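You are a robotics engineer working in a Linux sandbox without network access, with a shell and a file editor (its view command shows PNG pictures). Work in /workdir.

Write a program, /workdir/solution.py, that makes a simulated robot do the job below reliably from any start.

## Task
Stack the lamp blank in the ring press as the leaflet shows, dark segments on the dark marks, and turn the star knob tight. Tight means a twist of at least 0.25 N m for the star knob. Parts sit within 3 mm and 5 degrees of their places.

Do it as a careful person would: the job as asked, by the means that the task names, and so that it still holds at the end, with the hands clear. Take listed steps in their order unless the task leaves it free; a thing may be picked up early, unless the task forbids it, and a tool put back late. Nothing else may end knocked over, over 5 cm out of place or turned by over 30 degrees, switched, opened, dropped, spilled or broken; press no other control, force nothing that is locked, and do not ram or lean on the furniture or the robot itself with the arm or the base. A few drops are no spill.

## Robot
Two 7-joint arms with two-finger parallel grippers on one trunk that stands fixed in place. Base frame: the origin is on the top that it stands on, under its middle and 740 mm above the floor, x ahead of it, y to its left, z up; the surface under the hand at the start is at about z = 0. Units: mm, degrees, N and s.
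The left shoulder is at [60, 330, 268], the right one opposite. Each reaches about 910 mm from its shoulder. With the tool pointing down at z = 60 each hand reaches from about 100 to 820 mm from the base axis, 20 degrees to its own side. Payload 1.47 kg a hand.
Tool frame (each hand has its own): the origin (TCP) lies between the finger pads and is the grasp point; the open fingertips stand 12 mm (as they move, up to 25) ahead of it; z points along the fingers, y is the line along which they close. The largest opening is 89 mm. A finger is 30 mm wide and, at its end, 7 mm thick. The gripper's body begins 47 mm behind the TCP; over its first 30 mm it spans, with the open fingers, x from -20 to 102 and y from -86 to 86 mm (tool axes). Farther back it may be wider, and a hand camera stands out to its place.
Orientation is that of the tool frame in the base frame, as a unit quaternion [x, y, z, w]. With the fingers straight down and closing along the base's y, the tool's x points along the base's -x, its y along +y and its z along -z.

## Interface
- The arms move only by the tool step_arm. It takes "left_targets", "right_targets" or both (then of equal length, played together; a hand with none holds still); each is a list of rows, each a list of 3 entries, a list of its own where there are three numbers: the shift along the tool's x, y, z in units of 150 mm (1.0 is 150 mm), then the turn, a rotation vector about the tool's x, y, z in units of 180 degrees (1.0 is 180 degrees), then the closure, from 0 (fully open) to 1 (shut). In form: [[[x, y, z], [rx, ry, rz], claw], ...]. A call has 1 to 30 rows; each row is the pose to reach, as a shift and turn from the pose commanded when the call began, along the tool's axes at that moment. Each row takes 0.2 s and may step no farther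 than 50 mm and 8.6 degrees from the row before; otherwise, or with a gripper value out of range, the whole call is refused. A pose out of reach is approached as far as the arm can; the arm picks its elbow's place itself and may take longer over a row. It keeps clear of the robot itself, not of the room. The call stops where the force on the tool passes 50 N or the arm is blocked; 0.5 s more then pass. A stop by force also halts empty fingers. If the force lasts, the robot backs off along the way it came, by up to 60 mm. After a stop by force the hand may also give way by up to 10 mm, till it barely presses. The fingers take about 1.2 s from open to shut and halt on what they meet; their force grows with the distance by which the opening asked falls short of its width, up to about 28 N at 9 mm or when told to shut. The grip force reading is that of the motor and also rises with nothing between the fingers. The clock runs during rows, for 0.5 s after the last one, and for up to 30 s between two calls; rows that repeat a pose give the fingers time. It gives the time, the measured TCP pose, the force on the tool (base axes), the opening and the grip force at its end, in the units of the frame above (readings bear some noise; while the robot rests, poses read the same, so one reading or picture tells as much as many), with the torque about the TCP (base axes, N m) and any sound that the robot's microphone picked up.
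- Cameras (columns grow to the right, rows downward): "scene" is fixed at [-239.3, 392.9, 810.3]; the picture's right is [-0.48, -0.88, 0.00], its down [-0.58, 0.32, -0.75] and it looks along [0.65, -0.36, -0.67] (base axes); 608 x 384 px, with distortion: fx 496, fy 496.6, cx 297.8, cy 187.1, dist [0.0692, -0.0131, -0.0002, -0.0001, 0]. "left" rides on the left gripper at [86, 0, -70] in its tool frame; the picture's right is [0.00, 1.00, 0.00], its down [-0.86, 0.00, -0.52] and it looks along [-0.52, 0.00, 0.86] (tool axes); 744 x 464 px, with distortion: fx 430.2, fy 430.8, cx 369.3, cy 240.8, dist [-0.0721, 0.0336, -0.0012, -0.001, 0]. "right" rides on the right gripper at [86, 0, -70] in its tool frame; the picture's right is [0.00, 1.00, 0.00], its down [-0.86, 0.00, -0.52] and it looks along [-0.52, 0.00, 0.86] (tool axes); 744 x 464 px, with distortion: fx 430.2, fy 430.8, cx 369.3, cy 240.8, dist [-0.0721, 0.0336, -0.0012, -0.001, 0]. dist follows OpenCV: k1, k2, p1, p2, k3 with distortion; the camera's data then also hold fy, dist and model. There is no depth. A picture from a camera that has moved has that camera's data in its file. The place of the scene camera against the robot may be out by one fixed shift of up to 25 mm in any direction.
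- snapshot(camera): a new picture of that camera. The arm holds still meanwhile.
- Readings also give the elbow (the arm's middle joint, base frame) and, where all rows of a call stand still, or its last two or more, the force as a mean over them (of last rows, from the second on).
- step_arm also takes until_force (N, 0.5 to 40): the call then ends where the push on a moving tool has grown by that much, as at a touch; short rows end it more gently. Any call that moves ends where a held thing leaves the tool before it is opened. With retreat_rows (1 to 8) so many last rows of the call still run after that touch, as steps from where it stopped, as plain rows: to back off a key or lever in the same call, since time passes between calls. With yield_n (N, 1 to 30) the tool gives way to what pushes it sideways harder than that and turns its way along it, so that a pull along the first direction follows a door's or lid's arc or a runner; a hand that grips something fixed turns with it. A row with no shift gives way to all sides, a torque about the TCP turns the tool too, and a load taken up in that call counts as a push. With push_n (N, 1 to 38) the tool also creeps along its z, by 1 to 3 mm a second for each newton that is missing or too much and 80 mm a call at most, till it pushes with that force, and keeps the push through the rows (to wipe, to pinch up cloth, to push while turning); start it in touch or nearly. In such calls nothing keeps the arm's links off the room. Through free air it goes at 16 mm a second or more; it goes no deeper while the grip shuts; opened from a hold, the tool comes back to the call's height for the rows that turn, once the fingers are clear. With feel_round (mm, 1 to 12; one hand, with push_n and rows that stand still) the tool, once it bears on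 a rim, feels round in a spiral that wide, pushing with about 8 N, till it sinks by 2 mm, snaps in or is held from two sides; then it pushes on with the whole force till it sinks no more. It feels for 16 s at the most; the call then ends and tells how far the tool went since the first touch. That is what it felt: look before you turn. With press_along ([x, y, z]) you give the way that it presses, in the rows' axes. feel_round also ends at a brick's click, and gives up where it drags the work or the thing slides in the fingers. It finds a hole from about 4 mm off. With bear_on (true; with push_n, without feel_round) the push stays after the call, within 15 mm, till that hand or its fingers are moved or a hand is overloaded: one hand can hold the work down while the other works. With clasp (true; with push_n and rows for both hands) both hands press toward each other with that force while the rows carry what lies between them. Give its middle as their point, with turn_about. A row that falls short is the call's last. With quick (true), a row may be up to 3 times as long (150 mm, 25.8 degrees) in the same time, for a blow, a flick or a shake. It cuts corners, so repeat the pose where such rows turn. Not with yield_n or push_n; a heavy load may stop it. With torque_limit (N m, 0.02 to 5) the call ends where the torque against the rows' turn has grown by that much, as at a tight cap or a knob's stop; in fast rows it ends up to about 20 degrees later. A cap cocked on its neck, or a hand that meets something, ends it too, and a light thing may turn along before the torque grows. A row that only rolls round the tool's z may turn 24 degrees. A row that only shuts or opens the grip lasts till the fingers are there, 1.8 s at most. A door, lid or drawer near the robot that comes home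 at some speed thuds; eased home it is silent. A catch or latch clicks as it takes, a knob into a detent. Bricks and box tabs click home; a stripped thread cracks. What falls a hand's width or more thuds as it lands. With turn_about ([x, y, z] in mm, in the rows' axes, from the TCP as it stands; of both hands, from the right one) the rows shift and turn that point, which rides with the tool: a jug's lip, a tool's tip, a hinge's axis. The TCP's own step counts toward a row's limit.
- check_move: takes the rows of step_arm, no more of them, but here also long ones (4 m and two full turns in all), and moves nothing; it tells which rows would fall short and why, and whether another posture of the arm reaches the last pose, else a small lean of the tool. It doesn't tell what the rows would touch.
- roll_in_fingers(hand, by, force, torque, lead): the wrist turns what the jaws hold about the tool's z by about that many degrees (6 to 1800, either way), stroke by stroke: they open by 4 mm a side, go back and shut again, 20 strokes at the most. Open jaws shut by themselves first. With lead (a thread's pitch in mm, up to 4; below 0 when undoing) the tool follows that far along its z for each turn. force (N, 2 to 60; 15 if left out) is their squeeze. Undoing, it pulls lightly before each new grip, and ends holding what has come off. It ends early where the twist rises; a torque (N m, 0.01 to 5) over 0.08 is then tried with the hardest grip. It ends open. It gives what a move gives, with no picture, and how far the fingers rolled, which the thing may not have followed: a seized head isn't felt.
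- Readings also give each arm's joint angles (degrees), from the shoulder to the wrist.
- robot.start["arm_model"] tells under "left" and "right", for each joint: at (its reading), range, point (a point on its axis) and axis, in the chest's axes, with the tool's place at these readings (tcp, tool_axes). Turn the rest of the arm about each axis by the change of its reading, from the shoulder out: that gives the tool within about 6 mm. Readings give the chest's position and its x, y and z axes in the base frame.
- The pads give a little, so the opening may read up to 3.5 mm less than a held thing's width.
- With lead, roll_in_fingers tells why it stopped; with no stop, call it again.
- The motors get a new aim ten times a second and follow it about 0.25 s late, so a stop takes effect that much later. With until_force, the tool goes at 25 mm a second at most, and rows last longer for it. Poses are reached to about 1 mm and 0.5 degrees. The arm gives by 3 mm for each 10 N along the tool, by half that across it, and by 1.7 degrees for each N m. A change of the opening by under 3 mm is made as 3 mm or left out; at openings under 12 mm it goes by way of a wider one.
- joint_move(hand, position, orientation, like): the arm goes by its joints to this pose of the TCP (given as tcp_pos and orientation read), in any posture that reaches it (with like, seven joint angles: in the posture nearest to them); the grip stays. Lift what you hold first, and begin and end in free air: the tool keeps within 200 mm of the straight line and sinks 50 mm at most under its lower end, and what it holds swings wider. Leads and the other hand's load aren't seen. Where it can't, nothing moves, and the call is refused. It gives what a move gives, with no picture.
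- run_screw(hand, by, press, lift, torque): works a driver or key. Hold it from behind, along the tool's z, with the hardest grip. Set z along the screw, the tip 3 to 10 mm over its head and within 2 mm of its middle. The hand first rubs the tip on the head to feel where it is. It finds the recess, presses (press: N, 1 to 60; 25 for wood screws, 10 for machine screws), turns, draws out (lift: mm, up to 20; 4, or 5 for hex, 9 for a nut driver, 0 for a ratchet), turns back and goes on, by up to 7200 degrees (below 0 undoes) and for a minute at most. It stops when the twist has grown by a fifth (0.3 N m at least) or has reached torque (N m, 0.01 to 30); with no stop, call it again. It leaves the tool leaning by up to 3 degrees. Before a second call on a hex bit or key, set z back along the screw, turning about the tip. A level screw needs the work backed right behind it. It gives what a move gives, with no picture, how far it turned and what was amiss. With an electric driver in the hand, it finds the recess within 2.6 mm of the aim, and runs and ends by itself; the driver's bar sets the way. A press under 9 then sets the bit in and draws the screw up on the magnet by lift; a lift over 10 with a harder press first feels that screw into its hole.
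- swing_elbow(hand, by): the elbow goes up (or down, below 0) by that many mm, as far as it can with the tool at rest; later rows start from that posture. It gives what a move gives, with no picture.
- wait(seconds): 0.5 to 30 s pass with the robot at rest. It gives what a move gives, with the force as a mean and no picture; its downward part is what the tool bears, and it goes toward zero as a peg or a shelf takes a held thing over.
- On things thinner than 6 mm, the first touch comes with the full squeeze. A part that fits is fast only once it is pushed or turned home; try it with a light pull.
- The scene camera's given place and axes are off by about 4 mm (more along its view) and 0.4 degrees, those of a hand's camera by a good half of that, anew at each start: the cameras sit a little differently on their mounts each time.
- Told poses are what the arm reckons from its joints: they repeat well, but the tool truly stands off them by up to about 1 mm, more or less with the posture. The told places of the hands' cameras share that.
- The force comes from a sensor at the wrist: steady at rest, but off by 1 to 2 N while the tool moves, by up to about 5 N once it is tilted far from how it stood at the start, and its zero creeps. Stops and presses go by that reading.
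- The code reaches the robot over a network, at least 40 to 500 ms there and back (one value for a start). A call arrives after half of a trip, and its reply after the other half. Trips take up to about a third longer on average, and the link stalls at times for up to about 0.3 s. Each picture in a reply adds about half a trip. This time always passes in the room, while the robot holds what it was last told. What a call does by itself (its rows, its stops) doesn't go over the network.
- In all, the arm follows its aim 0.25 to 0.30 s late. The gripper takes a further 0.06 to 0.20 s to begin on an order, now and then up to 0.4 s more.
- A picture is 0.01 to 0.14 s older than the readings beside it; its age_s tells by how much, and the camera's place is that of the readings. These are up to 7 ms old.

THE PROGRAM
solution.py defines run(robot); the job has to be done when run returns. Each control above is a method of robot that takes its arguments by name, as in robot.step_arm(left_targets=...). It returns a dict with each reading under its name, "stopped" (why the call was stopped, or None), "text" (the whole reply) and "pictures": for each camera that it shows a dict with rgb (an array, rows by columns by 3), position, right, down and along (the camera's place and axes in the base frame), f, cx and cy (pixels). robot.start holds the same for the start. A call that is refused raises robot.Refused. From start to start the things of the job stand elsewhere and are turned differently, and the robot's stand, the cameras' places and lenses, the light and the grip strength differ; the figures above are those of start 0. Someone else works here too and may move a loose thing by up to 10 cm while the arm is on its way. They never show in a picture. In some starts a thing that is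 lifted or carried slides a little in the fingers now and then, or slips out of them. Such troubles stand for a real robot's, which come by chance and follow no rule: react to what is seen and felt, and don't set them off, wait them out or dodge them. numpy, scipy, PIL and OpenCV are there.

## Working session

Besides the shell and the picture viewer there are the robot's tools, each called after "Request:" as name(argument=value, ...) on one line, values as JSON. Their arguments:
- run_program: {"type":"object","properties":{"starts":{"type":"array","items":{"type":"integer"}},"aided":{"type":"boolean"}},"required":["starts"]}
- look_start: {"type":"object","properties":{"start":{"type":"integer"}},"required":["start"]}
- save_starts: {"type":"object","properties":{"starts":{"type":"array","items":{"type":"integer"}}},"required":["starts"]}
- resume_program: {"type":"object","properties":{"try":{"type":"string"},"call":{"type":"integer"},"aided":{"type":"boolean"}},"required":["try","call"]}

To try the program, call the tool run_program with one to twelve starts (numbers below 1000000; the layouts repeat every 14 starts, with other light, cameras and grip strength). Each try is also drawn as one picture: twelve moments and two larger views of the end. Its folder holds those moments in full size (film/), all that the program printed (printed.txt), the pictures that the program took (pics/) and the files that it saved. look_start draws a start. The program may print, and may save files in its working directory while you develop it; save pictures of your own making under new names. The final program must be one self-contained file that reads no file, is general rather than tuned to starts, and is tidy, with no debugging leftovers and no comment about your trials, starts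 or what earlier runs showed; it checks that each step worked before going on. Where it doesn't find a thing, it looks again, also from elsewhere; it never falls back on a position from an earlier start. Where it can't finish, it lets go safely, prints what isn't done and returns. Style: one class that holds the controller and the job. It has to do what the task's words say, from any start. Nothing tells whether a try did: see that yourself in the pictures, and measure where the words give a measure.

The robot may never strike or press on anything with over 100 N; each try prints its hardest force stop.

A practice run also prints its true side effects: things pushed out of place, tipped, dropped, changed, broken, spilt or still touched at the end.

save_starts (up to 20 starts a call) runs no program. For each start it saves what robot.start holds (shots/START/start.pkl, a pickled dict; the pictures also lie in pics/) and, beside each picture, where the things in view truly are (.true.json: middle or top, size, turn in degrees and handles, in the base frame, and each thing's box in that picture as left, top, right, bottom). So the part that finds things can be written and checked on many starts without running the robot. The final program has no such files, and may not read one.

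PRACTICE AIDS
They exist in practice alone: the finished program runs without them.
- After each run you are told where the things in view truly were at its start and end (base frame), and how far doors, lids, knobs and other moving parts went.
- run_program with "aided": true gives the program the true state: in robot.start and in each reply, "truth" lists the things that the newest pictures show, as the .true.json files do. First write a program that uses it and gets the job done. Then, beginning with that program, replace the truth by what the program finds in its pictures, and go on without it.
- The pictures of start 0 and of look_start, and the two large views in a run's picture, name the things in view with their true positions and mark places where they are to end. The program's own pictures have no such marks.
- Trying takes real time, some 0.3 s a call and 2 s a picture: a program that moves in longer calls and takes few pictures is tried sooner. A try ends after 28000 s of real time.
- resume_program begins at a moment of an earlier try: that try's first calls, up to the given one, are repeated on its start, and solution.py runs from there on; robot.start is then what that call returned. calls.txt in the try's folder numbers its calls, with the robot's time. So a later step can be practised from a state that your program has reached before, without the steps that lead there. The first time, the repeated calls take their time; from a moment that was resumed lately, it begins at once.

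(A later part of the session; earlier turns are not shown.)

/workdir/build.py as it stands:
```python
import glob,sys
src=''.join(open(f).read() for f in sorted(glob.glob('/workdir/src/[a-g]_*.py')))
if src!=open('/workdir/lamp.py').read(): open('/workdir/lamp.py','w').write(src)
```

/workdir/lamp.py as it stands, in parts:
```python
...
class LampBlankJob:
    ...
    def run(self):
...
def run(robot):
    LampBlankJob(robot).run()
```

```bash
cd /workdir; cat > wrap.py <<'E'
"""Wraps lines over 120 columns inside brackets; the AST stays the same."""
import glob,io,tokenize,ast,subprocess
W=120
def once(text):
    lines=text.split('\n'); toks=list(tokenize.generate_tokens(io.StringIO(text).readline))
    stack=[]; cand={}
    for a,b in zip(toks,toks[1:]):
        if a.type==tokenize.OP and a.string in '([{': stack.append(a.end[1])
        if a.type==tokenize.OP and a.string in ')]}': stack.pop()
        if stack and a.end[0]==b.start[0] and b.type not in (tokenize.NL,tokenize.COMMENT):
            rank=0 if b.string=='for' else 1 if a.string==',' else 1 if b.string in('if','and','or') else 2 if b.string in('+','@') and b.start[1]>a.end[1] else None
            if rank is not None: cand.setdefault(a.end[0],[]).append((len(stack),rank,-a.end[1],a.end[1],b.start[1],stack[-1]))
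    for n,l in enumerate(lines,1):
        if len(l)>W:
            for d,r,_,e,s,col in sorted(cand.get(n,[])):
                if e<=W and col+len(l)-s<=W and col<=72 and len(l)-s>8:
                    lines[n-1]=l[:e]+'\n'+' '*col+l[s:]; return '\n'.join(lines),True
    return text,False
old=ast.dump(ast.parse(open('lamp.py').read()))
for f in sorted(glob.glob('src/[a-g]_*.py')):
    t=open(f).read(); pre='class X:\n    def x(self): pass\n' if 'g_work' in f else ''
    t=pre+t; ch=True
    while ch: t,ch=once(t)
    open(f,'w').write(t[len(pre):])
subprocess.run(['python3','build.py'])
print('same',old==ast.dump(ast.parse(open('lamp.py').read())))
E
rm -rf src_bak; cp -r src src_bak; python3 wrap.py; diff -r src_bak src | grep '^>' | cut -c3-; echo ======; awk 'length>120{print FILENAME":"FNR": "$0}' src/*.py
```

```text
same True
    return cv2.remap(image, grid[..., 0], grid[..., 1],
                     cv2.INTER_LINEAR).reshape(np.shape(pixels)[:-1] + image.shape[2:])
    rows = [(x, side * opening / 2, tip - 2.6, 1, 0, 0, 0, -side, 0, *dark, 0) for side in (1, -1)
            for x in range(-11, 12, 2)]
    rows += [(15, side * (opening / 2 + y), tip - 1.5, 0, 1, 0, 0, 0, 1, *dark, 0) for side in (1, -1)
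             for y in np.linspace(3, 6, 8)]
    used = (sample(mask, trace).min(1) > 0) & np.choose(side[:, 0].astype(int) + 1,
                                                        [facing < 0.02, True, facing > 0.15])
        inner, outer = (sample(shade, project(view, tips[:, :3] + side * tips[:, 6:9] - some[:, None]))
                        for side in (-0.7, 0.7))
                slope, seen = np.array(np.gradient(sample(image,
                                                          pixels))[::-1]), sample(mask, pixels).astype(np.float32)
        score = (face - ring_mean(bright, 0, 3, step) - 2 * uneven) / (face
                                                                       + 0.1) * (ring_mean(warm, 8, 14, step) < 0.16)
        score = 1.5 * (ring_mean(warm, 0, 5, step) - ring_mean(warm, 10, 17,
                                                               step)) * (ring_mean(bright, 10, 17, step) < 1.2)
    return [[(kind, flat_pose(*points[tuple(peak)][:2], yaw, z))
             for yaw in ((0,) if kind == 'washer' else (0, 15, 30, 45))]
        frame, share, count = fit_edges(views, masks, part_edges(kind), frame,
                                        reaches=(11, 8) * int(near) + (5, 4, 3, 2, 2))
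    changes = np.stack(np.meshgrid(np.arange(-12, 12.1, 0.4), np.arange(-8, 18.1, 1), np.arange(-24, 24.1, 3)),
                       -1).reshape(-1, 3)
        fits.append((ridge_scores(view, ridges, edges, frame[None])[0] - doubt,
                     pivot @ change @ inverse(pivot) @ in_tool))
    return mask * cv2.resize(inside.reshape(rows.shape).astype(np.uint8), (width, height),
                             interpolation=cv2.INTER_NEAREST)
    doubled *= counts * ramp(step, 0.015, 0.05) * ramp(step / (cv2.GaussianBlur(step, (0, 0), 3) + 1e-3), 0.9,
                                                       1.4) / (step ** 2 + 1e-9)
    return np.dstack([doubled.real, doubled.imag, counts,
                      (suits * (2 - expected) - 1) * (counts > 0)]).astype(np.float32)
    heights, sharp = relief(blocks, centre, half), [stray_clues(view, mask, kind, blocks)
                                                    for view, mask in zip(views, masks)]
    odds = np.mean([sample(cv2.GaussianBlur(norm(image[..., :2]), (0, 0), 14) * (1.15 + image[..., 3]),
                           project(view, grid))
            steps = random.normal(size=(12, kept, 6)) * (0.8, 0.8, 0.8, 2.5, 2.5,
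                                                         2.5) * blur * np.linspace(0, 1, 12)[:, None, None]
            turns = Rotation.from_rotvec(steps[..., 3:].reshape(-1, 3),
                                         degrees=True).as_matrix().reshape(12, kept, 3, 3)
    side = np.array([(0, 24, -126, 42), (3, 27, -75, 42), (0, opening / 2 + 28, -52, 26),
                     (0, opening / 2 + 10, -20, 23),
        return [make_grip(kind, np.array([0, side * aside]), 90 + 90 * side, size.width, lean, depth)
                for side in (-1, 1)
    grips = [make_grip(kind, *hold, lean, depth, short) for hold in holds
             for lean in (-25, 0, 20, 38, 48, 56, 63, 77, 89)
        grips += [make_grip(kind, *hold, lean, depth) for hold in holds
                  for lean, depth in ((-48, 20), (-89, 20), (150, 51.5))]
            return splits > 0 and self.swing(hand, (start + joints) / 2,
                                             splits - 1) and self.swing(hand, joints, splits - 1)
        stopped, astray = self.state['stopped'], norm(arm_balls(hand,
                                                                self.joints(hand)) - arm_balls(hand, joints)).max()
            pieces = max(np.abs((end - start) / (40, 30, 40, 40, 60, 50, 150)).max(),
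                         norm(np.diff(tcp, axis=0)).sum() / 260)
            if path is not None and self.follow(hand, low_path(hand, gauge, path, footing(self.held))
                                                if loaded else path):
        return placed(PRESS_PRISMS, self.press) + [block for part in parts
                                                   for block in placed(prisms(part.kind), part.frame)]
        return [(wall, 24)
                for wall in side_solids(self.press, self.sides)] + [(body, 18) for body in fixed] + [(CEILING, 0)]
        seats = [self.press @ flat_pose(0, 0, 90 * k + 45 * (kind == 'pale segment'))
                 @ pose((SLOT_RADIUS, 0, PLATE_TOP))
            return [[seat @ pose((x, 0, z), turn(1, -tip))
                     for x, z in ((start, 80), (out, 46), (out, 8), (0, 8), (0, 0))]
        places = [place @ flat_pose(0, 0, yaw) @ load.rest
                  for place in (self.seats(load.kind) if spot is None else [spot])
        options = self.approaches(load.hand, [[frame @ inverse(load.frame) for frame in way] for way in ways],
                                  load.width + 2,
        corners = np.vstack([box_corners(*box)
                             for box in finger_boxes(grip.width) + finger_boxes(grip.width + 18) + BODY_BOXES])
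            tolls = [60 * abs(tool[2, 1])
                     + 150 * ('segment' in part.kind and turn_between(tool, part.frame @ grip.tool) > 90)
        choices = [Record(pick=pick, put=put,
                          first=TRAVEL_COST * joint_distance(pick.joints, self.joints(pick.hand))[:, None],
                          cost=pick.cost[:, None] + put.cost
                          + TRAVEL_COST * joint_distance(pick.joints[:, None], put.joints))
                return Record(**{**vars(pick), 'cost': choice.cost.min(1) + 200 * (like_pick < 0.2)},
                              total=totals[i, j])
        puts = [(hand, grip, self.plan_put(load_of(hand, kind, grip))) for hand in HANDS
                for grip in fitting_grips(kind)]
            onward = self.best_plan(((self.plan_grip(hand, there, grip), put) for hand, grip, put in puts),
                                    least + 130 + 2 * k)
            plan = onward and self.best_plan((pick, self.plan_put(load_of(pick.hand, part.kind, pick.grip), spot))
                                             for pick in picks)
        room = np.min([gap_to(body, points) for body in bodies] + [inside_table(self.press, self.sides, points) - 40],
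                      0) - size
                put = self.approaches(hand, ways, CARD_JAWS, bodies, card_solids(inverse(grip.tool)),
                                      [cost for _, cost in spots])
                pairs.append((Record(**vars(pick), hand=hand, part=Record(kind='leaflet'), grip=grip, put=put,
                                     ways=ways), put))
            room, cover = (gap_to(TENT_ROOM, (others - inside[:, None]) @ turn(2, yaw))
                           for others in (taken, self.places))
            spots += [(flat_pose(*point[:2], yaw), cost)
                      for point, cost, gap in zip(inside, costs, room.min(1)) if gap > 15]
                part.seen_from, part.seen_in = min(norm(view.frame[:3, 3] - part.frame[:3, 3])
                                                   for view in views), views[0].told
            part.frame = min(like_poses(part, 360),
                             key=lambda like: (tilt_of(like) // 60, turn_between(like, self.lost_at)))
            return [part for part in segments
                    if not any(lies_at(*seen, part.kind, part.frame) for seen in zip(views, masks))]
            view = segments and self.look_aside(np.mean([part.frame[:3, 3] for part in segments], 0)
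                                                + (0, 0, 26), views)
                sights = np.array([carry(tools[k], CAMERA_PLACE + np.outer(range(90, 331, 40), CAMERA_AXIS))
                                   for k in options.index])
                plans.append(((options.cost + TRAVEL_COST * joint_distance(options.joints, self.joints(hand))).min(),
                              hand, options))
        outside, inside = (raised(frame, seat[2, 3] - frame[2, 3]) @ inverse(self.held.frame)
                           for frame in (over_fence, seat))
        ways = [[raised(turned, HOVER), turned]
                for turned in (tool @ flat_pose(0, 0, yaw) for yaw in range(0, 360, 30))]
                self.tight = self.slide(hand, ways[options.index[index]][1], step=4,
                                        until_force=6) and self.tighten(hand)
        self.loose.append(Record(kind=held.kind, frame=flat_pose(*frame[:2, 3], yaw_of(frame)), seen_from=300,
                                 seen_in=None))
======
src/c_fit.py:119:     """The shift of a camera on its mount that best puts the fingertips' edges where its views step from dark to light."""
src/d_find.py:344:     """A part's outer edges twice over: with the normal of one of the two faces that meet there, then with the other's."""
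src/d_find.py:411:     Edges that all run one way, as the wood's grain does, count for little; so does a view that hardly shows the part."""
src/e_plan.py:316:     """The shift that lifts a hand off a part along the pads: straight up, or with a slant also back along the fingers."""
src/g_work.py:176:         """Makes sure that stacked segments lie in their seats, from up to three sides. One that doesn't is loose again."""
src/g_work.py:302:         """Touches the fence with the held segment, then lowers it into the pocket; it has to sink by the fence's height."""
src/g_work.py:404:         """Carries the held part over a spot or, with none given, over a seat. Gives its way down from there, or None."""
src/g_work.py:535:             aim = shifted(spot, share * (aim - lies)[:3, 3] * (1, 1, 0)) @ flat_pose(0, 0, share * wrap(yaw_of(aim) - yaw_of(lies)))
src/g_work.py:562:         """Stacks part after part, till all are in or one has had too many tries, and sees to it that the knob is tight."""
```

```bash
cd /workdir && ls && cat conf.json && wc -l src/*.py lamp.py && awk 'length>120{print FILENAME":"FNR": "length}' src/*.py
```

```text
__pycache__
all9.sh
all9.txt
build.py
cam.py
carve.py
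collect.py
conf.json
dev.py
devlib.py
ds.py
e1.py
e2.py
e3.py
e4.py
ed.py
ev.py
kin.py
lamp.py
lamp_safe032.py
lamp_safe050.py
lay.py
lg.sh
lk.py
maps.py
meas.py
o1.txt
o2.txt
ov.py
p1.py
p2.py
p3.py
pics
runs
s1.py
s2.py
s2a.py
s3.py
s4.py
s5.py
s6.py
s7.py
s8.py
s9.py
shots
solution.py
src
src_bak
st
start0
stub.py
t1.py
t10.py
t11.py
t12.py
t13.py
t14.py
t15.py
t16.py
t17.py
t18.py
t19.py
t2.py
t20.py
t21.py
t22.py
t23.py
t24.py
t25.py
t26.py
t27.py
t28.py
t29.py
t3.py
t30.py
t31.py
t32.py
t33.py
t34.py
t35.py
t36.py
t37.py
t38.py
t39.py
t4.py
t40.py
t41.py
t42.py
t43.py
t44.py
t45.py
t46.py
t47.py
t48.py
t49.py
t5.py
t50.py
t51.py
t52.py
t53.py
t54.py
t55.py
t56.py
t6.py
t7.py
t8.py
t9.py
truth.py
v.py
wrap.py
{}
   328 src/a_geo.py
   120 src/b_vis.py
   172 src/c_fit.py
   480 src/d_find.py
   319 src/e_plan.py
   458 src/f_job.py
   604 src/g_work.py
  2481 lamp.py
  4962 total
src/c_fit.py:119: 122
src/d_find.py:344: 122
src/d_find.py:411: 121
src/e_plan.py:316: 122
src/g_work.py:176: 123
src/g_work.py:302: 124
src/g_work.py:404: 121
src/g_work.py:535: 132
src/g_work.py:562: 123
```

```bash
cd /workdir && cp lamp.py solution.py && cat src/a_geo.py src/b_vis.py
```

```text
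"""Stacks the lamp blank in the ring press and turns the star knob tight.

Lengths are in mm, angles in degrees, forces in N; a pose is a 4 x 4 matrix in the base frame.
"""
from itertools import islice, product
from types import SimpleNamespace as Record

import cv2
import numpy as np
from scipy.spatial import ConvexHull
from scipy.spatial.transform import Rotation

# ---------------------------------------------------------------- the press and the parts

PLATE_HALF, PLATE_TOP, FENCE_TOP, ROD_RADIUS, ROD_TOP = (115.0, 105.0), 18.0, 25.3, 5.0, 160.5
HUB_APOTHEM, FENCE_INNER, FENCE_OUTER, SLOT_RADIUS = 44.0, 76.0, 88.0, 60.0
TAN_OCTANT = np.tan(np.pi / 8)
HOLE_RADIUS = 5.4

# Colours are ranges of brightness (the table's is 1), of yellowness and of the redness that goes beyond it.
DARK_WOOD, PALE_WOOD = ((0.08, 1.25), (0.02, 0.28), (0.022, 0.15)), ((0.6, 2.6), (0.05, 0.22), (-0.05, 0.022))
KINDS = {
    'dark segment': Record(width=30.0, height=26.0, colour=DARK_WOOD),
    'pale segment': Record(width=30.0, height=26.0, colour=PALE_WOOD),
    'shoulder disc': Record(width=53.0, height=36.0, colour=((0.1, 1.4), (0.09, 0.36), (0.03, 0.2))),
    'large ring': Record(width=58.0, height=20.0, colour=PALE_WOOD),
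    'middle ring': Record(width=50.0, height=20.0, colour=((0.2, 1.4), (0.0, 0.22), (0.16, 0.45))),
    'small ring': Record(width=42.0, height=20.0, colour=DARK_WOOD),
    'washer': Record(width=36.0, height=9.0, colour=((0.3, 3.0), (-0.08, 0.15), (-0.08, 0.07))),
    'star knob': Record(width=56.0, height=30.0, colour=((0.0, 1.2), (-0.06, 0.14), (-0.06, 0.07))),
}
ORDER = ['dark segment'] * 4 + ['pale segment'] * 4 + list(KINDS)[2:]
WOODEN = list(KINDS)[:6]
DISC_RADIUS, DISC_PLATE = 78.0, 16.0
KNOB_LOBE, KNOB_HUB, KNOB_NECK = (27.5, 25.7, 20.8, 18.7, 20.8, 25.7), 11.0, 15.0
THREAD_PITCH = 1.5
CARD_WIDTH, CARD_FACE, CARD_FOOT, CARD_FOLD = 420.0, 297.0, 193.0, 60.0

# ---------------------------------------------------------------- the robot

HANDS = ('left', 'right')
SHOULDER = {'left': np.array([60.0, 330.0, 268.0]), 'right': np.array([60.0, -330.0, 268.0])}
JOINT_SIGN = {'left': np.array([-1, 1, -1, 1, -1, 1, -1.0]), 'right': np.ones(7)}
JOINT_RANGE = np.array([[-175, 175], [-116, 118], [-175, 175], [-3, 181], [-175, 175], [-95, 178], [-175, 175.0]])
UPPER_ARM, FOREARM, HAND = np.array([52.5, 0, 293]), np.array([-77.5, 0, 342.5]), np.array([-76, 0, 246.8])
FULL_OPENING = 89.0
CAMERA_PLACE, CAMERA_AXIS = np.array([85.7, 0, -70.3]), np.array([-0.52, 0, 0.854])

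# Balls that cover the left arm: link, centre in the link's axes, radius. The right arm is its mirror image.
ARM_BALLS = np.array([
    (0, 0, 0, -215, 58), (0, 0, 0, -150, 55), (0, 0, 0, -80, 55), (0, 0, 0, 0, 56), (0, 0, -45, 0, 54),
    (1, 0, -82, 0, 60), (1, 0, -84, 55, 54), (1, 0, -82, 105, 54), (1, 0, -45, 105, 52), (1, 0, 0, 105, 56),
    (1, 0, 0, 165, 50), (2, -52, 0, -85, 48), (2, -40, -12, -40, 55), (2, 0, -18, 0, 56), (3, 0, 62, 0, 54),
    (3, -40, 68, 45, 46), (3, -77, 60, 92, 52), (3, -77, 0, 95, 50), (3, -77, 0, 150, 46), (4, 0, 0, -150, 46),
    (4, 0, 25, -100, 42), (4, 0, 50, -52, 38), (4, 0, 48, 0, 44), (5, 0, 0, 0, 44), (5, -40, 0, 5, 48),
    (5, -76, 0, 0, 50), (5, -76, 0, 50, 44), (5, -76, 0, 90, 42)], float)
BALL_LINK = ARM_BALLS[:, 0].astype(int)


# ---------------------------------------------------------------- geometry

def turn(axis, angle):
    """Rotation matrices about axis 0, 1 or 2 for any array of angles."""
    angle = np.radians(angle)
    i, j = (axis + 1) % 3, (axis + 2) % 3
    out = np.zeros(np.shape(angle) + (3, 3))
    out[..., axis, axis] = 1
    out[..., i, i] = out[..., j, j] = np.cos(angle)
    out[..., j, i] = np.sin(angle)
    out[..., i, j] = -out[..., j, i]
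    return out


def wrap(angle, period=360.0):
    return (angle + period / 2) % period - period / 2


def norm(vectors):
    return np.sqrt((np.asarray(vectors) ** 2).sum(-1))


def pose(place=(0, 0, 0), axes=np.eye(3)):
    out = np.eye(4)
    out[:3, :3], out[:3, 3] = axes, place
    return out


def flat_pose(x, y, yaw=0.0, z=0.0):
    return pose((x, y, z), turn(2, yaw))


def twist_pose(six):
    return pose(six[:3], Rotation.from_rotvec(six[3:], degrees=True).as_matrix())


def levelled(frame):
    return flat_pose(*frame[:2, 3], yaw_of(frame), frame[2, 3])


def inverse(frame):
    return pose(-frame[:3, 3] @ frame[:3, :3], frame[:3, :3].T)


def carry(frame, points):
    return np.asarray(points, float) @ frame[:3, :3].T + frame[:3, 3]


def shifted(frame, by):
    return pose(frame[:3, 3] + by, frame[:3, :3])


def raised(frame, by):
    return shifted(frame, (0, 0, by))


def yaw_of(frame):
    return np.degrees(np.arctan2(frame[1, 0], frame[0, 0]))


def tilt_of(frame):
    return np.degrees(np.arccos(np.clip(frame[2, 2], -1, 1)))


def on_table(frame):
    """Whether a part's pose is that of one lying flat on the table."""
    return tilt_of(frame) < 5 and frame[2, 3] < 4


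def turn_between(one, other):
    return np.degrees(np.arccos(np.clip(((one[:3, :3] * other[:3, :3]).sum() - 1) / 2, -1, 1)))


def moved_by(one, other):
    """How far a part's rim moves from one pose to another."""
    corners = box_corners((-20, -20, 0), (20, 20, 25))
    return norm(carry(one, corners) - carry(other, corners)).max()


def apart(one, other):
    """Distance of two poses as seen from above."""
    return norm(one[:2, 3] - other[:2, 3])


def tool_axes(yaw, lean=0.0):
    """Fingers down; a positive lean tips the hand toward yaw, which brings its camera over the fingertips."""
    return turn(2, yaw) @ np.diag([-1.0, 1.0, -1.0]) @ turn(1, lean)


def circle(radius, count=24):
    angle = np.arange(count) * 2 * np.pi / count
    return np.stack([np.cos(angle), np.sin(angle)], 1) * np.reshape(radius, (-1, 1))


def oblong(half_x, half_y):
    return np.array([(-1, -1), (1, -1), (1, 1), (-1, 1.0)]) * (half_x, half_y)


def octagon(apothem):
    return circle(apothem / np.cos(np.pi / 8), 8) @ turn(2, 22.5)[:2, :2].T


def trapezium(inner, outer, inset=0.0):
    near, far = inner * TAN_OCTANT - inset, outer * TAN_OCTANT - inset
    return np.array([(inner, -near), (outer, -far), (outer, far), (inner, near)])


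def at_height(outline, z):
    return np.c_[outline, np.full(len(outline), z)]


def prisms(kind):
    """A part's shape from its foot up, as (outline, bottom, top). A segment's x points away from the rod."""
    size = KINDS[kind]
    if 'segment' in kind:
        return [(trapezium(45, 75) - (SLOT_RADIUS, 0), 0, size.height)]
    if kind == 'shoulder disc':
        return [(circle(DISC_RADIUS, 48), 0, DISC_PLATE), (circle(size.width / 2, 36), DISC_PLATE, size.height)]
    if kind == 'star knob':
        return [(circle(KNOB_HUB), 0, KNOB_NECK), (circle(np.tile(KNOB_LOBE, 6), 36), KNOB_NECK, size.height)]
    return [(circle(size.width / 2, 36), 0, size.height)]


MARKS = [trapezium(47, 73, 2) @ turn(2, 90 * k)[:2, :2].T for k in range(4)]
FENCES = [trapezium(FENCE_INNER, FENCE_OUTER) @ turn(2, 45 * k)[:2, :2].T for k in range(8)]
PRESS_PRISMS = ([(oblong(*PLATE_HALF), 0, PLATE_TOP)] + [(mark, PLATE_TOP, PLATE_TOP + 0.1) for mark in MARKS]
                + [(outline, PLATE_TOP, FENCE_TOP) for outline in FENCES + [octagon(HUB_APOTHEM)]])


def placed(shape, frame):
    """The prisms of a thing that lies flat, in the base frame."""
    return [(carry(frame, at_height(outline, 0))[:, :2], frame[2, 3] + bottom, frame[2, 3] + top)
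            for outline, bottom, top in shape]


def box_corners(low, high):
    return np.array([(x, y, z) for x in (low[0], high[0]) for y in (low[1], high[1]) for z in (low[2], high[2])], float)


# ---------------------------------------------------------------- kinematics

def link_frames(hand, joints):
    """Origins and axes of the seven links; the last is the tool frame."""
    angles = np.asarray(joints, float) * JOINT_SIGN[hand] + (0, 0, 0, 0, 0, 0, 180)
    axes = [turn(2, angles[..., 0])]
    for k in range(1, 7):
        axes.append(axes[-1] @ turn(2 - k % 2, angles[..., k]))
    shoulder = SHOULDER[hand] + 0 * angles[..., :3]
    elbow = shoulder + axes[2] @ UPPER_ARM
    wrist = elbow + axes[3] @ FOREARM
    tcp = wrist + axes[5] @ HAND
    return np.stack([shoulder, shoulder, elbow, elbow, wrist, wrist, tcp], -2), np.stack(axes, -3)


def tool_pose(hand, joints):
    origins, axes = link_frames(hand, joints)
    return pose(origins[6], axes[6])


def postures(hand, tool, rolls=np.arange(-168, 169, 3.0), margin=6.0):
    """All sets of joint angles that reach a tool pose, for the given values of the last joint."""
    t7 = rolls * JOINT_SIGN[hand][6]
    r6 = tool[:3, :3] @ turn(2, -t7 - 180)
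    back = np.einsum('nij,ni->nj', r6, SHOULDER[hand] - tool[:3, 3] + r6 @ HAND)
    upper, fore = norm(UPPER_ARM), norm(FOREARM)
    cosine = (norm(back) ** 2 - upper ** 2 - fore ** 2) / (2 * upper * fore)
    t7, r6, back, cosine = (a[np.abs(cosine) < 1] for a in (t7, r6, back, cosine))
    t4 = np.degrees(np.arccos(cosine) + np.arctan2(UPPER_ARM[0], UPPER_ARM[2]) - np.arctan2(FOREARM[0], FOREARM[2]))
    chord = -(FOREARM + turn(1, -t4) @ UPPER_ARM)
    cosine = chord[:, 2] / np.hypot(back[:, 0], back[:, 2])
    t7, r6, back, t4, chord, cosine = (np.concatenate([a[np.abs(cosine) < 1]] * 2)
                                       for a in (t7, r6, back, t4, chord, cosine))
    t6 = np.degrees(np.arccos(cosine) * np.repeat([1, -1], len(t7) // 2) - np.arctan2(back[:, 0], back[:, 2]))
    t6 = wrap(t6 - 40) + 40
    back = np.einsum('nij,nj->ni', turn(1, t6), back)
    t5 = wrap(np.degrees(np.arctan2(0, chord[:, 0]) - np.arctan2(back[:, 1], back[:, 0])))
    r3 = r6 @ turn(1, -t6) @ turn(2, -t5) @ turn(1, -t4)
    t1 = np.degrees(np.arctan2(r3[:, 1, 2], r3[:, 0, 2]))
    t2 = np.degrees(np.arccos(np.clip(r3[:, 2, 2], -1, 1)))
    t3 = np.degrees(np.arctan2(r3[:, 2, 1], -r3[:, 2, 0]))
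    joints = np.vstack([np.c_[t1, t2, t3, t4, t5, t6, t7],
                        np.c_[wrap(t1 + 180), -t2, wrap(t3 + 180), t4, t5, t6, t7]]) * JOINT_SIGN[hand]
    return joints[((joints > JOINT_RANGE[:, 0] + margin) & (joints < JOINT_RANGE[:, 1] - margin)).all(1)]


def fingertip(opening):
    """How far the fingertips stand ahead of the TCP."""
    return -30 + np.sqrt(55 ** 2 - (opening / 2 - 9) ** 2)


def finger_boxes(opening):
    """The two fingers and their linkages as boxes (low corner, high corner) in tool axes."""
    tip, inner = fingertip(opening), opening / 2
    boxes = []
    for half, near, far, back, front in ((15, 0, 7, 11, 0), (15, 0, 14, 41, 11), (9, 2, 28, 56, 38), (8, 8, 42, 68, 52),
                                         (8, 16, 55 - 0.13 * opening, 86, 66)):
        for side in (1, -1):
            low, high = sorted((side * (inner + near), side * (inner + far)))
            boxes.append(((-half, low, tip - back), (half, high, tip - front)))
    return boxes


BODY_BOXES = [((-20, -52, -80), (27, 52, -47)), ((-56, -30, -120), (-20, 30, -80)), ((-32, -50, -150), (36, 50, -80)),
              ((72, -14, -98), (106, 14, -68)), ((36, -12, -128), (76, 12, -92))]


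def arm_balls(hand, joints):
    origins, axes = link_frames(hand, joints)
    local = ARM_BALLS[:, 1:4] * (1, 1 if hand == 'left' else -1, 1)
    return origins[..., BALL_LINK, :] + np.einsum('...nij,nj->...ni', axes[..., BALL_LINK, :, :], local)


# ---------------------------------------------------------------- obstacles

def solid(frame, half, radius=0.0, skin=0.0):
    """A box whose upright edges are rounded; with no width, a cylinder of that radius. A skin adds to it all round."""
    return Record(frame=frame, half=np.array(half, float), radius=radius, skin=skin)


def post(x, y, radius, top, bottom=0.0, skin=0.0):
    return solid(flat_pose(x, y, z=(top + bottom) / 2), (0, 0, (top - bottom) / 2), radius, skin)


def gap_to(body, points):
    """Signed distance of points from a solid."""
    beyond = np.abs((points - body.frame[:3, 3]) @ body.frame[:3, :3]) - body.half
    x, y, z = beyond[..., 0], beyond[..., 1], beyond[..., 2]
    side = np.hypot(np.maximum(x, 0), np.maximum(y, 0)) + np.minimum(np.maximum(x, y), 0) - body.radius
    return np.hypot(np.maximum(side, 0), np.maximum(z, 0)) + np.minimum(np.maximum(side, z), 0) - body.skin


def solid_corners(body):
    rim = np.vstack([circle(body.radius, 12) + body.half[:2] * (i, j) for i in (1, -1) for j in (1, -1)])
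    return carry(body.frame, np.vstack([at_height(rim, body.half[2]), at_height(rim, -body.half[2])]))


def part_solids(kind, frame):
    if kind == 'leaflet':
        return card_solids(frame)
    if 'segment' in kind:
        return [solid(frame @ pose((0, 0, 13)), (15, 31, 13))]
    return [solid(frame @ pose((0, 0, (top + bottom) / 2)), (0, 0, (top - bottom) / 2), norm(outline).max())
            for outline, bottom, top in prisms(kind)]


def press_solids(frame):
    x, y = frame[:2, 3]
    return [solid(raised(frame, PLATE_TOP / 2), (*PLATE_HALF, PLATE_TOP / 2)),
            post(x, y, FENCE_OUTER + 7, FENCE_TOP), post(x, y, ROD_RADIUS, ROD_TOP)]


def card_solids(frame):
    """The leaflet: a foot along its -x from the fold, which is its y axis, and a face that leans over the foot."""
    face = frame @ pose((0, 0, 7), turn(1, CARD_FOLD))
    return [solid(face @ pose((-CARD_FACE / 2, 0, 0)), (CARD_FACE / 2, CARD_WIDTH / 2, 3)),
            solid(frame @ pose((-CARD_FOOT / 2, 0, 1)), (CARD_FOOT / 2, CARD_WIDTH / 2, 2))]


# The leaflet's pose where it lies pitched like a tent with its fold over the origin, and the room that it then takes.
TENT = pose((0, 0, 191), turn(1, 261))
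TENT_ROOM = solid(pose((-105, 0, 95)), (135, CARD_WIDTH / 2, 95))

TRUNK = [post(0, 0, 46, 48), solid(pose((-10, 0, 78)), (82, 31, 34)),
         solid(pose((-77.5, 0, 410), turn(1, -14.5)), (0, 0, 335), 23), solid(pose((-170, 0, 800)), (80, 80, 80))]
PEDESTALS = {hand: [post(*SHOULDER[hand][:2], 65, 14), post(*SHOULDER[hand][:2], 49, 210),
                    solid(flat_pose(*SHOULDER[hand][:2] - (70, 0), z=35), (30, 25, 25))] for hand in HANDS}
FIXTURES = PEDESTALS['left'] + PEDESTALS['right'] + TRUNK
# The robot keeps its hands 20 mm off a hull round each pedestal.
HULLS = [post(*SHOULDER[hand][:2], radius, top, skin=14.8) for hand in HANDS for radius, top in ((61, 77), (49.5, 210))]


# ---------------------------------------------------------------- pictures

def make_view(picture, hand, tool):
    """A hand camera's picture with the camera's lens and its told pose, tied to the pose of the tool."""
    left, _, right = np.linalg.svd(np.array([picture['right'], picture['down'], picture['along']], float).T)
    told = pose(carry(tool, CAMERA_PLACE), left @ right)
    rgb = cv2.GaussianBlur(picture['rgb'].astype(np.float32), (0, 0), 0.7)
    return Record(hand=hand, tool=tool, told=told, frame=told, rgb=rgb, clear=np.ones(rgb.shape[:2], np.uint8),
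                  lens=np.array([picture['f'], picture['fy']]), centre=np.array([picture['cx'], picture['cy']]),
                  dist=np.array(picture['dist'], float))


def project(view, points):
    """Pixels of points; what is behind the camera or far off its axis lands far outside the picture."""
    local = (np.asarray(points, float) - view.frame[:3, 3]) @ view.frame[:3, :3]
    depth = np.maximum(local[..., 2], 1e-3)
    x, y = local[..., 0] / depth, local[..., 1] / depth
    squared = x * x + y * y
    k1, k2, p1, p2 = view.dist[:4]
    capped = np.minimum(squared, 1.5)
    gain = 1 + k1 * capped + k2 * capped ** 2
    bent = np.stack([x * gain + (2 * p1 * x * y + p2 * (squared + 2 * x * x)) * (squared < 1.5),
                     y * gain + (p1 * (squared + 2 * y * y) + 2 * p2 * x * y) * (squared < 1.5)], -1)
    return np.clip(bent * view.lens + view.centre, -2e4, 2e4)


def on_level(view, pixels, z):
    """Where the rays of pixels meet the level z."""
    matrix = np.array([[view.lens[0], 0, view.centre[0]], [0, view.lens[1], view.centre[1]], [0, 0, 1]])
    flat = cv2.undistortPoints(np.asarray(pixels, float).reshape(-1, 1, 2), matrix, view.dist).reshape(-1, 2)
    rays = at_height(flat, 1.0) @ view.frame[:3, :3].T
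    return view.frame[:3, 3] + rays * (z - view.frame[2, 3]) / np.minimum(rays[:, 2:], -1e-3)


def sample(image, pixels):
    """Image values at pixels of shape (..., 2), zero outside."""
    grid = np.asarray(pixels, np.float32)
    grid = grid.reshape(-1, grid.shape[-2], 2)
    return cv2.remap(image, grid[..., 0], grid[..., 1],
                     cv2.INTER_LINEAR).reshape(np.shape(pixels)[:-1] + image.shape[2:])


def level_grid(frame, half, step, z):
    """A square of points round a flat pose; columns run along its x and rows along its y."""
    line = np.arange(-round(half / step), round(half / step) + 1) * step
    x, y = np.meshgrid(line, line)
    return carry(frame, np.stack([x, y, np.full_like(x, z - frame[2, 3])], -1))


def blank_out(view, mask, corners, rim=0):
    """Clears the outline of a convex body from a mask."""
    corners = corners[(corners - view.frame[:3, 3]) @ view.frame[:3, 2] > 10]
    if len(corners) > 2:
        hull = cv2.convexHull(project(view, corners).astype(np.int32))
        cv2.fillConvexPoly(mask, hull, 0)
        if rim:
            cv2.polylines(mask, [hull], True, 0, 2 * rim)


def mask_without(view, bodies, rim=2):
    mask = view.clear.copy()
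    for body in bodies:
        for piece in split_lengthwise(body):
            blank_out(view, mask, solid_corners(piece), rim)
    return mask


def split_lengthwise(body):
    """Cuts a long solid into pieces, so that those behind a camera can be left out."""
    axis = int(np.argmax(body.half))
    count, along = int(np.ceil(max(body.half[axis], 1) / 60)), np.eye(3)[axis]
    half = body.half * (1 - along * (1 - 1 / count))
    return [solid(body.frame @ pose(along * half * (2 * k + 1 - count)), half, body.radius) for k in range(count)]


def hide_robot(view, joints, tools, openings):
    """Takes the arms, the grippers and the trunk out of a view's mask."""
    ball = np.vstack([at_height(circle(np.cos(a), 10), np.sin(a)) for a in np.radians([-70, -35, 0, 35, 70])])
    view.clear = mask_without(view, FIXTURES, 4)
    for hand in HANDS:
        own = hand == view.hand
        for centre, radius, link in zip(arm_balls(hand, joints[hand]), ARM_BALLS[:, 4], BALL_LINK):
            if not (own and link == 5):
                blank_out(view, view.clear, centre + ball * (radius + 4))
        for box in finger_boxes(openings[hand]) + ([] if own else BODY_BOXES):
            blank_out(view, view.clear, carry(tools[hand], box_corners(*box)), 4)
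    view.clear[[0, 1, -2, -1]] = view.clear[:, [0, 1, -2, -1]] = 0


def table_grey(views):
    """The commonest colour in a camera's pictures, which is the table's."""
    colours = np.log(np.vstack([view.rgb[::6, ::6][view.clear[::6, ::6] > 0] for view in views]) + 1)
    spread = np.c_[colours[:, 0] - colours[:, 1], colours[:, 2] - colours[:, 1], colours[:, 1] / 6] / 0.03
    seeds = spread[::len(spread) // 150]
    middle = seeds[np.argmax([(norm(spread - seed) < 1).sum() for seed in seeds])]
    for _ in range(5):
        near = norm(spread - middle) < 1.5
        middle = spread[near].mean(0)
    return np.exp(colours[near].mean(0)).astype(np.float32)


def tones(rgb):
    """Brightness and warmth (red over blue) of balanced colours."""
    return rgb.mean(-1), (rgb[..., 0] - rgb[..., 2]) / (rgb[..., 0] + rgb[..., 2] + 0.08)


def ramp(values, low, high):
    return np.clip((values - low) / (high - low), 0, 1)


def mosaic(views, images, masks, points):
    """The mean of the views' images at points, and the number of views that show each."""
    total = count = 0
    for view, image, mask in zip(views, images, masks):
        pixels = project(view, points)
        seen = sample(mask, pixels).astype(np.float32)
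        total, count = total + (sample(image, pixels).T * seen.T).T, count + seen
    return (total.T / np.maximum(count, 1).T).T, count
```

```bash
cd /workdir && cat src/c_fit.py; cat ed.py build.py
```

```text
# ---------------------------------------------------------------- fitting shapes to the edges in pictures

def edges_of(outline, z, spacing, contrast=(0, 0, 0), side=0):
    """Points along a counter-clockwise outline, as rows of place, direction, outward normal, contrast and side.

    The contrast is the colour inside less that outside, zero where it is unknown. The side tells when the edge is
    used: 1 where the wall under it faces the camera, -1 where it faces away, 0 always.
    """
    rows = []
    for start, end in zip(outline, np.roll(outline, -1, 0)):
        length = norm(end - start)
        count, (x, y) = max(1, int(length / spacing)), (end - start) / length
        rows += [(*(start + (end - start) * (k + 1) / (count + 1)), z, x, y, 0, y, -x, 0, *contrast, side)
                 for k in range(count)]
    return np.array(rows)


def carry_edges(frame, edges):
    axes = frame[:3, :3].T
    return np.c_[carry(frame, edges[:, :3]), edges[:, 3:6] @ axes, edges[:, 6:9] @ axes, edges[:, 9:]]


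def press_edges():
    marks = np.vstack([edges_of(mark, PLATE_TOP, 3, (-0.6, -0.6, -0.5)) for mark in MARKS])
    marks = marks[np.abs((marks[:, :2] * marks[:, 3:5]).sum(1)) > 0.9 * norm(marks[:, :2])]
    pale = (-0.2, 0.1, 0.97)
    return np.vstack([marks, edges_of(octagon(HUB_APOTHEM), FENCE_TOP, 4, pale, -1),
                      edges_of(octagon(FENCE_INNER)[::-1], FENCE_TOP, 6, pale, -1),
                      edges_of(octagon(FENCE_OUTER), FENCE_TOP, 6, pale, -1),
                      edges_of(oblong(*PLATE_HALF), PLATE_TOP, 8, (0.8, 0.4, -0.45), -1)])


def finger_edges(opening):
    """The tips of the pads and of the fingers, in tool axes."""
    tip, dark = fingertip(opening), (-0.58, -0.58, -0.58)
    rows = [(x, side * opening / 2, tip - 2.6, 1, 0, 0, 0, -side, 0, *dark, 0) for side in (1, -1)
            for x in range(-11, 12, 2)]
    rows += [(15, side * (opening / 2 + y), tip - 1.5, 0, 1, 0, 0, 0, 1, *dark, 0) for side in (1, -1)
             for y in np.linspace(3, 6, 8)]
    return np.array(rows)


def part_edges(kind):
    """The upper edges of a part, and the lower ones where their walls show."""
    rows = []
    for outline, bottom, top in prisms(kind)[-1:] if kind == 'star knob' else prisms(kind):
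        rows += [edges_of(outline, top, 2.5), edges_of(outline, bottom, 5, side=1)]
    if 'segment' not in kind:
        rows.append(edges_of(circle(7 if kind == 'star knob' else HOLE_RADIUS, 20), KINDS[kind].height, 2.5))
    return np.vstack(rows)


def edge_offsets(view, mask, frame, edges, reach, faint=False):
    """Looks for each edge point within reach pixels. Gives the points found, the change of their picture's
    place per mm of shift, and how many pixels off they were seen; also how many points were looked for."""
    points, along, outward, contrast, side = np.split(carry_edges(frame, edges), (3, 6, 9, 12), 1)
    sight = view.frame[:3, 3] - points
    facing = (sight * outward).sum(1) / norm(sight)
    pixels = project(view, points)
    slope = np.stack([project(view, points + step) - pixels for step in np.eye(3) * 0.1], -1) / 0.1
    normal = np.einsum('nij,nj->ni', slope, along)[:, ::-1] * (1, -1)
    normal *= np.sign(np.einsum('ni,nij,nj->n', normal, slope, outward))[:, None] / (norm(normal)[:, None] + 1e-9)
    steps = np.arange(-reach - 1.5, reach + 1.51, 0.5)
    trace = pixels[:, None] + normal[:, None] * steps[:, None]
    used = (sample(mask, trace).min(1) > 0) & np.choose(side[:, 0].astype(int) + 1,
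                                                        [facing < 0.02, True, facing > 0.15])
    if not used.any():
        return np.zeros((0, 3)), np.zeros((0, 3)), np.zeros(0), 0
    profile, contrast = sample(view.rgb, trace[used]), contrast[used]
    drop = (profile[:, :-4] - profile[:, 4:]) / np.sqrt(profile.mean((1, 2), keepdims=True) + 0.05)
    strength = np.where(contrast.any(1)[:, None], np.einsum('nsc,nc->ns', drop, contrast), norm(drop))
    middle, steps = strength[:, 1:-1], steps[3:-3]
    peaks = (middle >= strength[:, :-2]) & (middle >= strength[:, 2:]) & (middle > (0.02 if faint else 0.07))
    best = (peaks * np.sqrt(np.abs(middle)) * np.exp(-0.7 * (steps / reach) ** 2)).argmax(1)
    rows = np.arange(len(best))
    before, peak, after = (strength[rows, best + k] for k in range(3))
    offset = steps[best] + 0.25 * (before - after) / np.minimum(before - 2 * peak + after, -1e-6)
    found = peaks[rows, best]
    return points[used][found], np.einsum('ni,nij->nj', normal, slope)[used][found], offset[found], int(used.sum())


def motion_rows(frame, points, slopes):
    """Pixels per mm and per degree of a motion of the points along and about a frame's axes."""
    return np.c_[slopes @ frame[:3, :3], np.radians(np.cross(points - frame[:3, 3], slopes)) @ frame[:3, :3]]


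def robust_step(rows, offsets, so_far, spread, scale):
    """Least squares that distrusts large offsets and keeps the whole change near zero by its spread."""
    step, pull = np.zeros(len(spread)), 1 / np.asarray(spread, float) ** 2
    for softness in (3, 2, 1, 1):
        weight = 1 / (1 + ((offsets - rows @ step) / (scale * softness)) ** 2) ** 2
        step = np.linalg.solve((rows.T * weight) @ rows + np.diag(pull), (rows.T * weight) @ offsets - pull * so_far)
    return step


# How far a thing may be off along and about its axes.
ON_TABLE = (8, 8, 1e-3, 1e-3, 1e-3, 15)
ON_TABLE_NEAR = (3, 3, 1, 1e-3, 1e-3, 1)
HELD_FAST, HELD_LOOSELY = (1, 0.7, 1, 0.02, 0.1, 0.02), (3, 0.7, 3, 0.02, 3, 0.02)


def fit_edges(views, masks, edges, frame, spread=ON_TABLE, reaches=(6, 4, 3, 2, 2), faint=False):
    """Moves a shape onto its edges. Gives its pose, the share of its edge points that agree and their number."""
    change, agreeing, sought = np.zeros(6), 0, 0
    for reach in reaches:
        moved = frame @ twist_pose(change)
        found = [edge_offsets(view, mask, moved, edges, reach, faint) for view, mask in zip(views, masks)]
        points, slopes, offsets = (np.concatenate([item[k] for item in found]) for k in range(3))
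        rows = motion_rows(moved, points, slopes)
        step = robust_step(rows, offsets, change, spread, 0.5 + 0.25 * reach)
        change += step
        agreeing, sought = int((np.abs(offsets - rows @ step) < 1.2).sum()), sum(item[3] for item in found)
    return frame @ twist_pose(change), agreeing / max(sought, 1), agreeing


def mount_shift(views, opening):
    """The shift of a camera on its mount that best puts the fingertips' edges where its views step from dark to light."""
    shade, view = np.mean([np.log(view.rgb.mean(-1) + 0.05) for view in views], 0), views[0]
    tips = carry_edges(view.tool, finger_edges(opening))
    lines = np.arange(-9, 9.1, 0.4), np.arange(-9, 9.1, 0.6), np.arange(-18, 18.1, 1.0)
    shifts = np.stack(np.meshgrid(*lines), -1).reshape(-1, 3)
    scores = []
    for some in np.array_split(shifts @ view.told[:3, :3].T, 8):
        inner, outer = (sample(shade, project(view, tips[:, :3] + side * tips[:, 6:9] - some[:, None]))
                        for side in (-0.7, 0.7))
        scores.append(np.minimum(outer - inner, 0.9).mean(1))
    return shifts[np.concatenate(scores).argmax()]


def fit_mounts(views, masks, press, opening):
    """Fits the press and the two cameras' mounts to the press and the fingertips in all views together.
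    Each view may see the press shifted a little."""
    edges, tips = press_edges(), finger_edges(opening)
    spread = np.r_[ON_TABLE_NEAR, np.tile([1.0, 1.0, 1.0, 0.1, 0.1, 0.1], 2), np.full(3 * len(views), 0.12)]
    change = np.zeros(len(spread))
    change[6:9], change[12:15] = (mount_shift([view for view in views if view.hand == hand], opening) for hand in HANDS)
    for reach, near_reach in ((9, 7), (7, 6), (5, 5), (3, 4), (2, 3), (2, 2)):
        moved, blocks, all_offsets = press @ twist_pose(change[:6]), [], []
        for k, (view, mask) in enumerate(zip(views, masks)):
            mount, own = slice(6, 12) if view.hand == 'left' else slice(12, 18), slice(18 + 3 * k, 21 + 3 * k)
            view.frame = view.told @ twist_pose(change[mount])
            for movable, (points, slopes, offsets, _) in enumerate((
                    edge_offsets(view, np.ones_like(mask), view.tool, tips, near_reach),
                    edge_offsets(view, mask, shifted(moved, change[own]), edges, reach))):
                block = np.zeros((len(offsets), len(change)))
                block[:, :6], block[:, own] = movable * motion_rows(moved, points, slopes), movable * slopes
                block[:, mount] = -motion_rows(view.frame, points, slopes)
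                blocks.append(block)
                all_offsets.append(offsets)
        change += robust_step(np.vstack(blocks), np.concatenate(all_offsets), change, spread, 0.5 + 0.4 * reach)
    return press @ twist_pose(change[:6]), {'left': change[6:12], 'right': change[12:18]}


def find_press(views):
    """The press as the best match of its top in the views' common picture of that level, or None."""
    step, origin = 3.0, flat_pose(250, 0)
    points = level_grid(origin, 810, step, PLATE_TOP)
    picture, count = mosaic(views, [view.rgb for view in views], [view.clear for view in views], points)
    picture = np.where(count[..., None] > 0, picture, 1).astype(np.float32)
    best = (0.45, None)
    for yaw in range(-90, 90, 5):
        top = np.ones((91, 91, 3), np.float32)
        wood, plastic, mark = (1.5, 1.3, 0.8), (1.45, 1.4, 1.3), (0.5, 0.42, 0.36)
        for (outline, _, _), colour in zip(PRESS_PRISMS, [wood] + [mark] * 4 + [plastic] * 9):
            corners = outline @ turn(2, yaw)[:2, :2].T / step + 45
            cv2.fillPoly(top, [np.round(corners * 16).astype(np.int32)], colour, shift=4)
        _, score, _, (column, row) = cv2.minMaxLoc(cv2.matchTemplate(picture, top, cv2.TM_CCOEFF_NORMED))
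        if score > best[0]:
            best = (score, flat_pose(*points[row + 45, column + 45, :2], yaw))
    return best[1]
def sub(p,a,b,n=1):
    p='/workdir/'+(p if '.' in p else __import__('glob').glob(f'/workdir/src/{p}_*.py')[0][9:])
    s=open(p).read(); assert a in s,(p,a); open(p,'w').write(s.replace(a,b) if n==0 else s.replace(a,b,n))
def cut(p,a,b,new):
    """replace from marker a up to (not including) marker b"""
    p='/workdir/'+(p if '.' in p else __import__('glob').glob(f'/workdir/src/{p}_*.py')[0][9:])
    s=open(p).read(); i=s.index(a); k=s.index(b,i+1) if b else len(s); open(p,'w').write(s[:i]+new+s[k:])
import glob,sys
src=''.join(open(f).read() for f in sorted(glob.glob('/workdir/src/[a-g]_*.py')))
if src!=open('/workdir/lamp.py').read(): open('/workdir/lamp.py','w').write(src)
```

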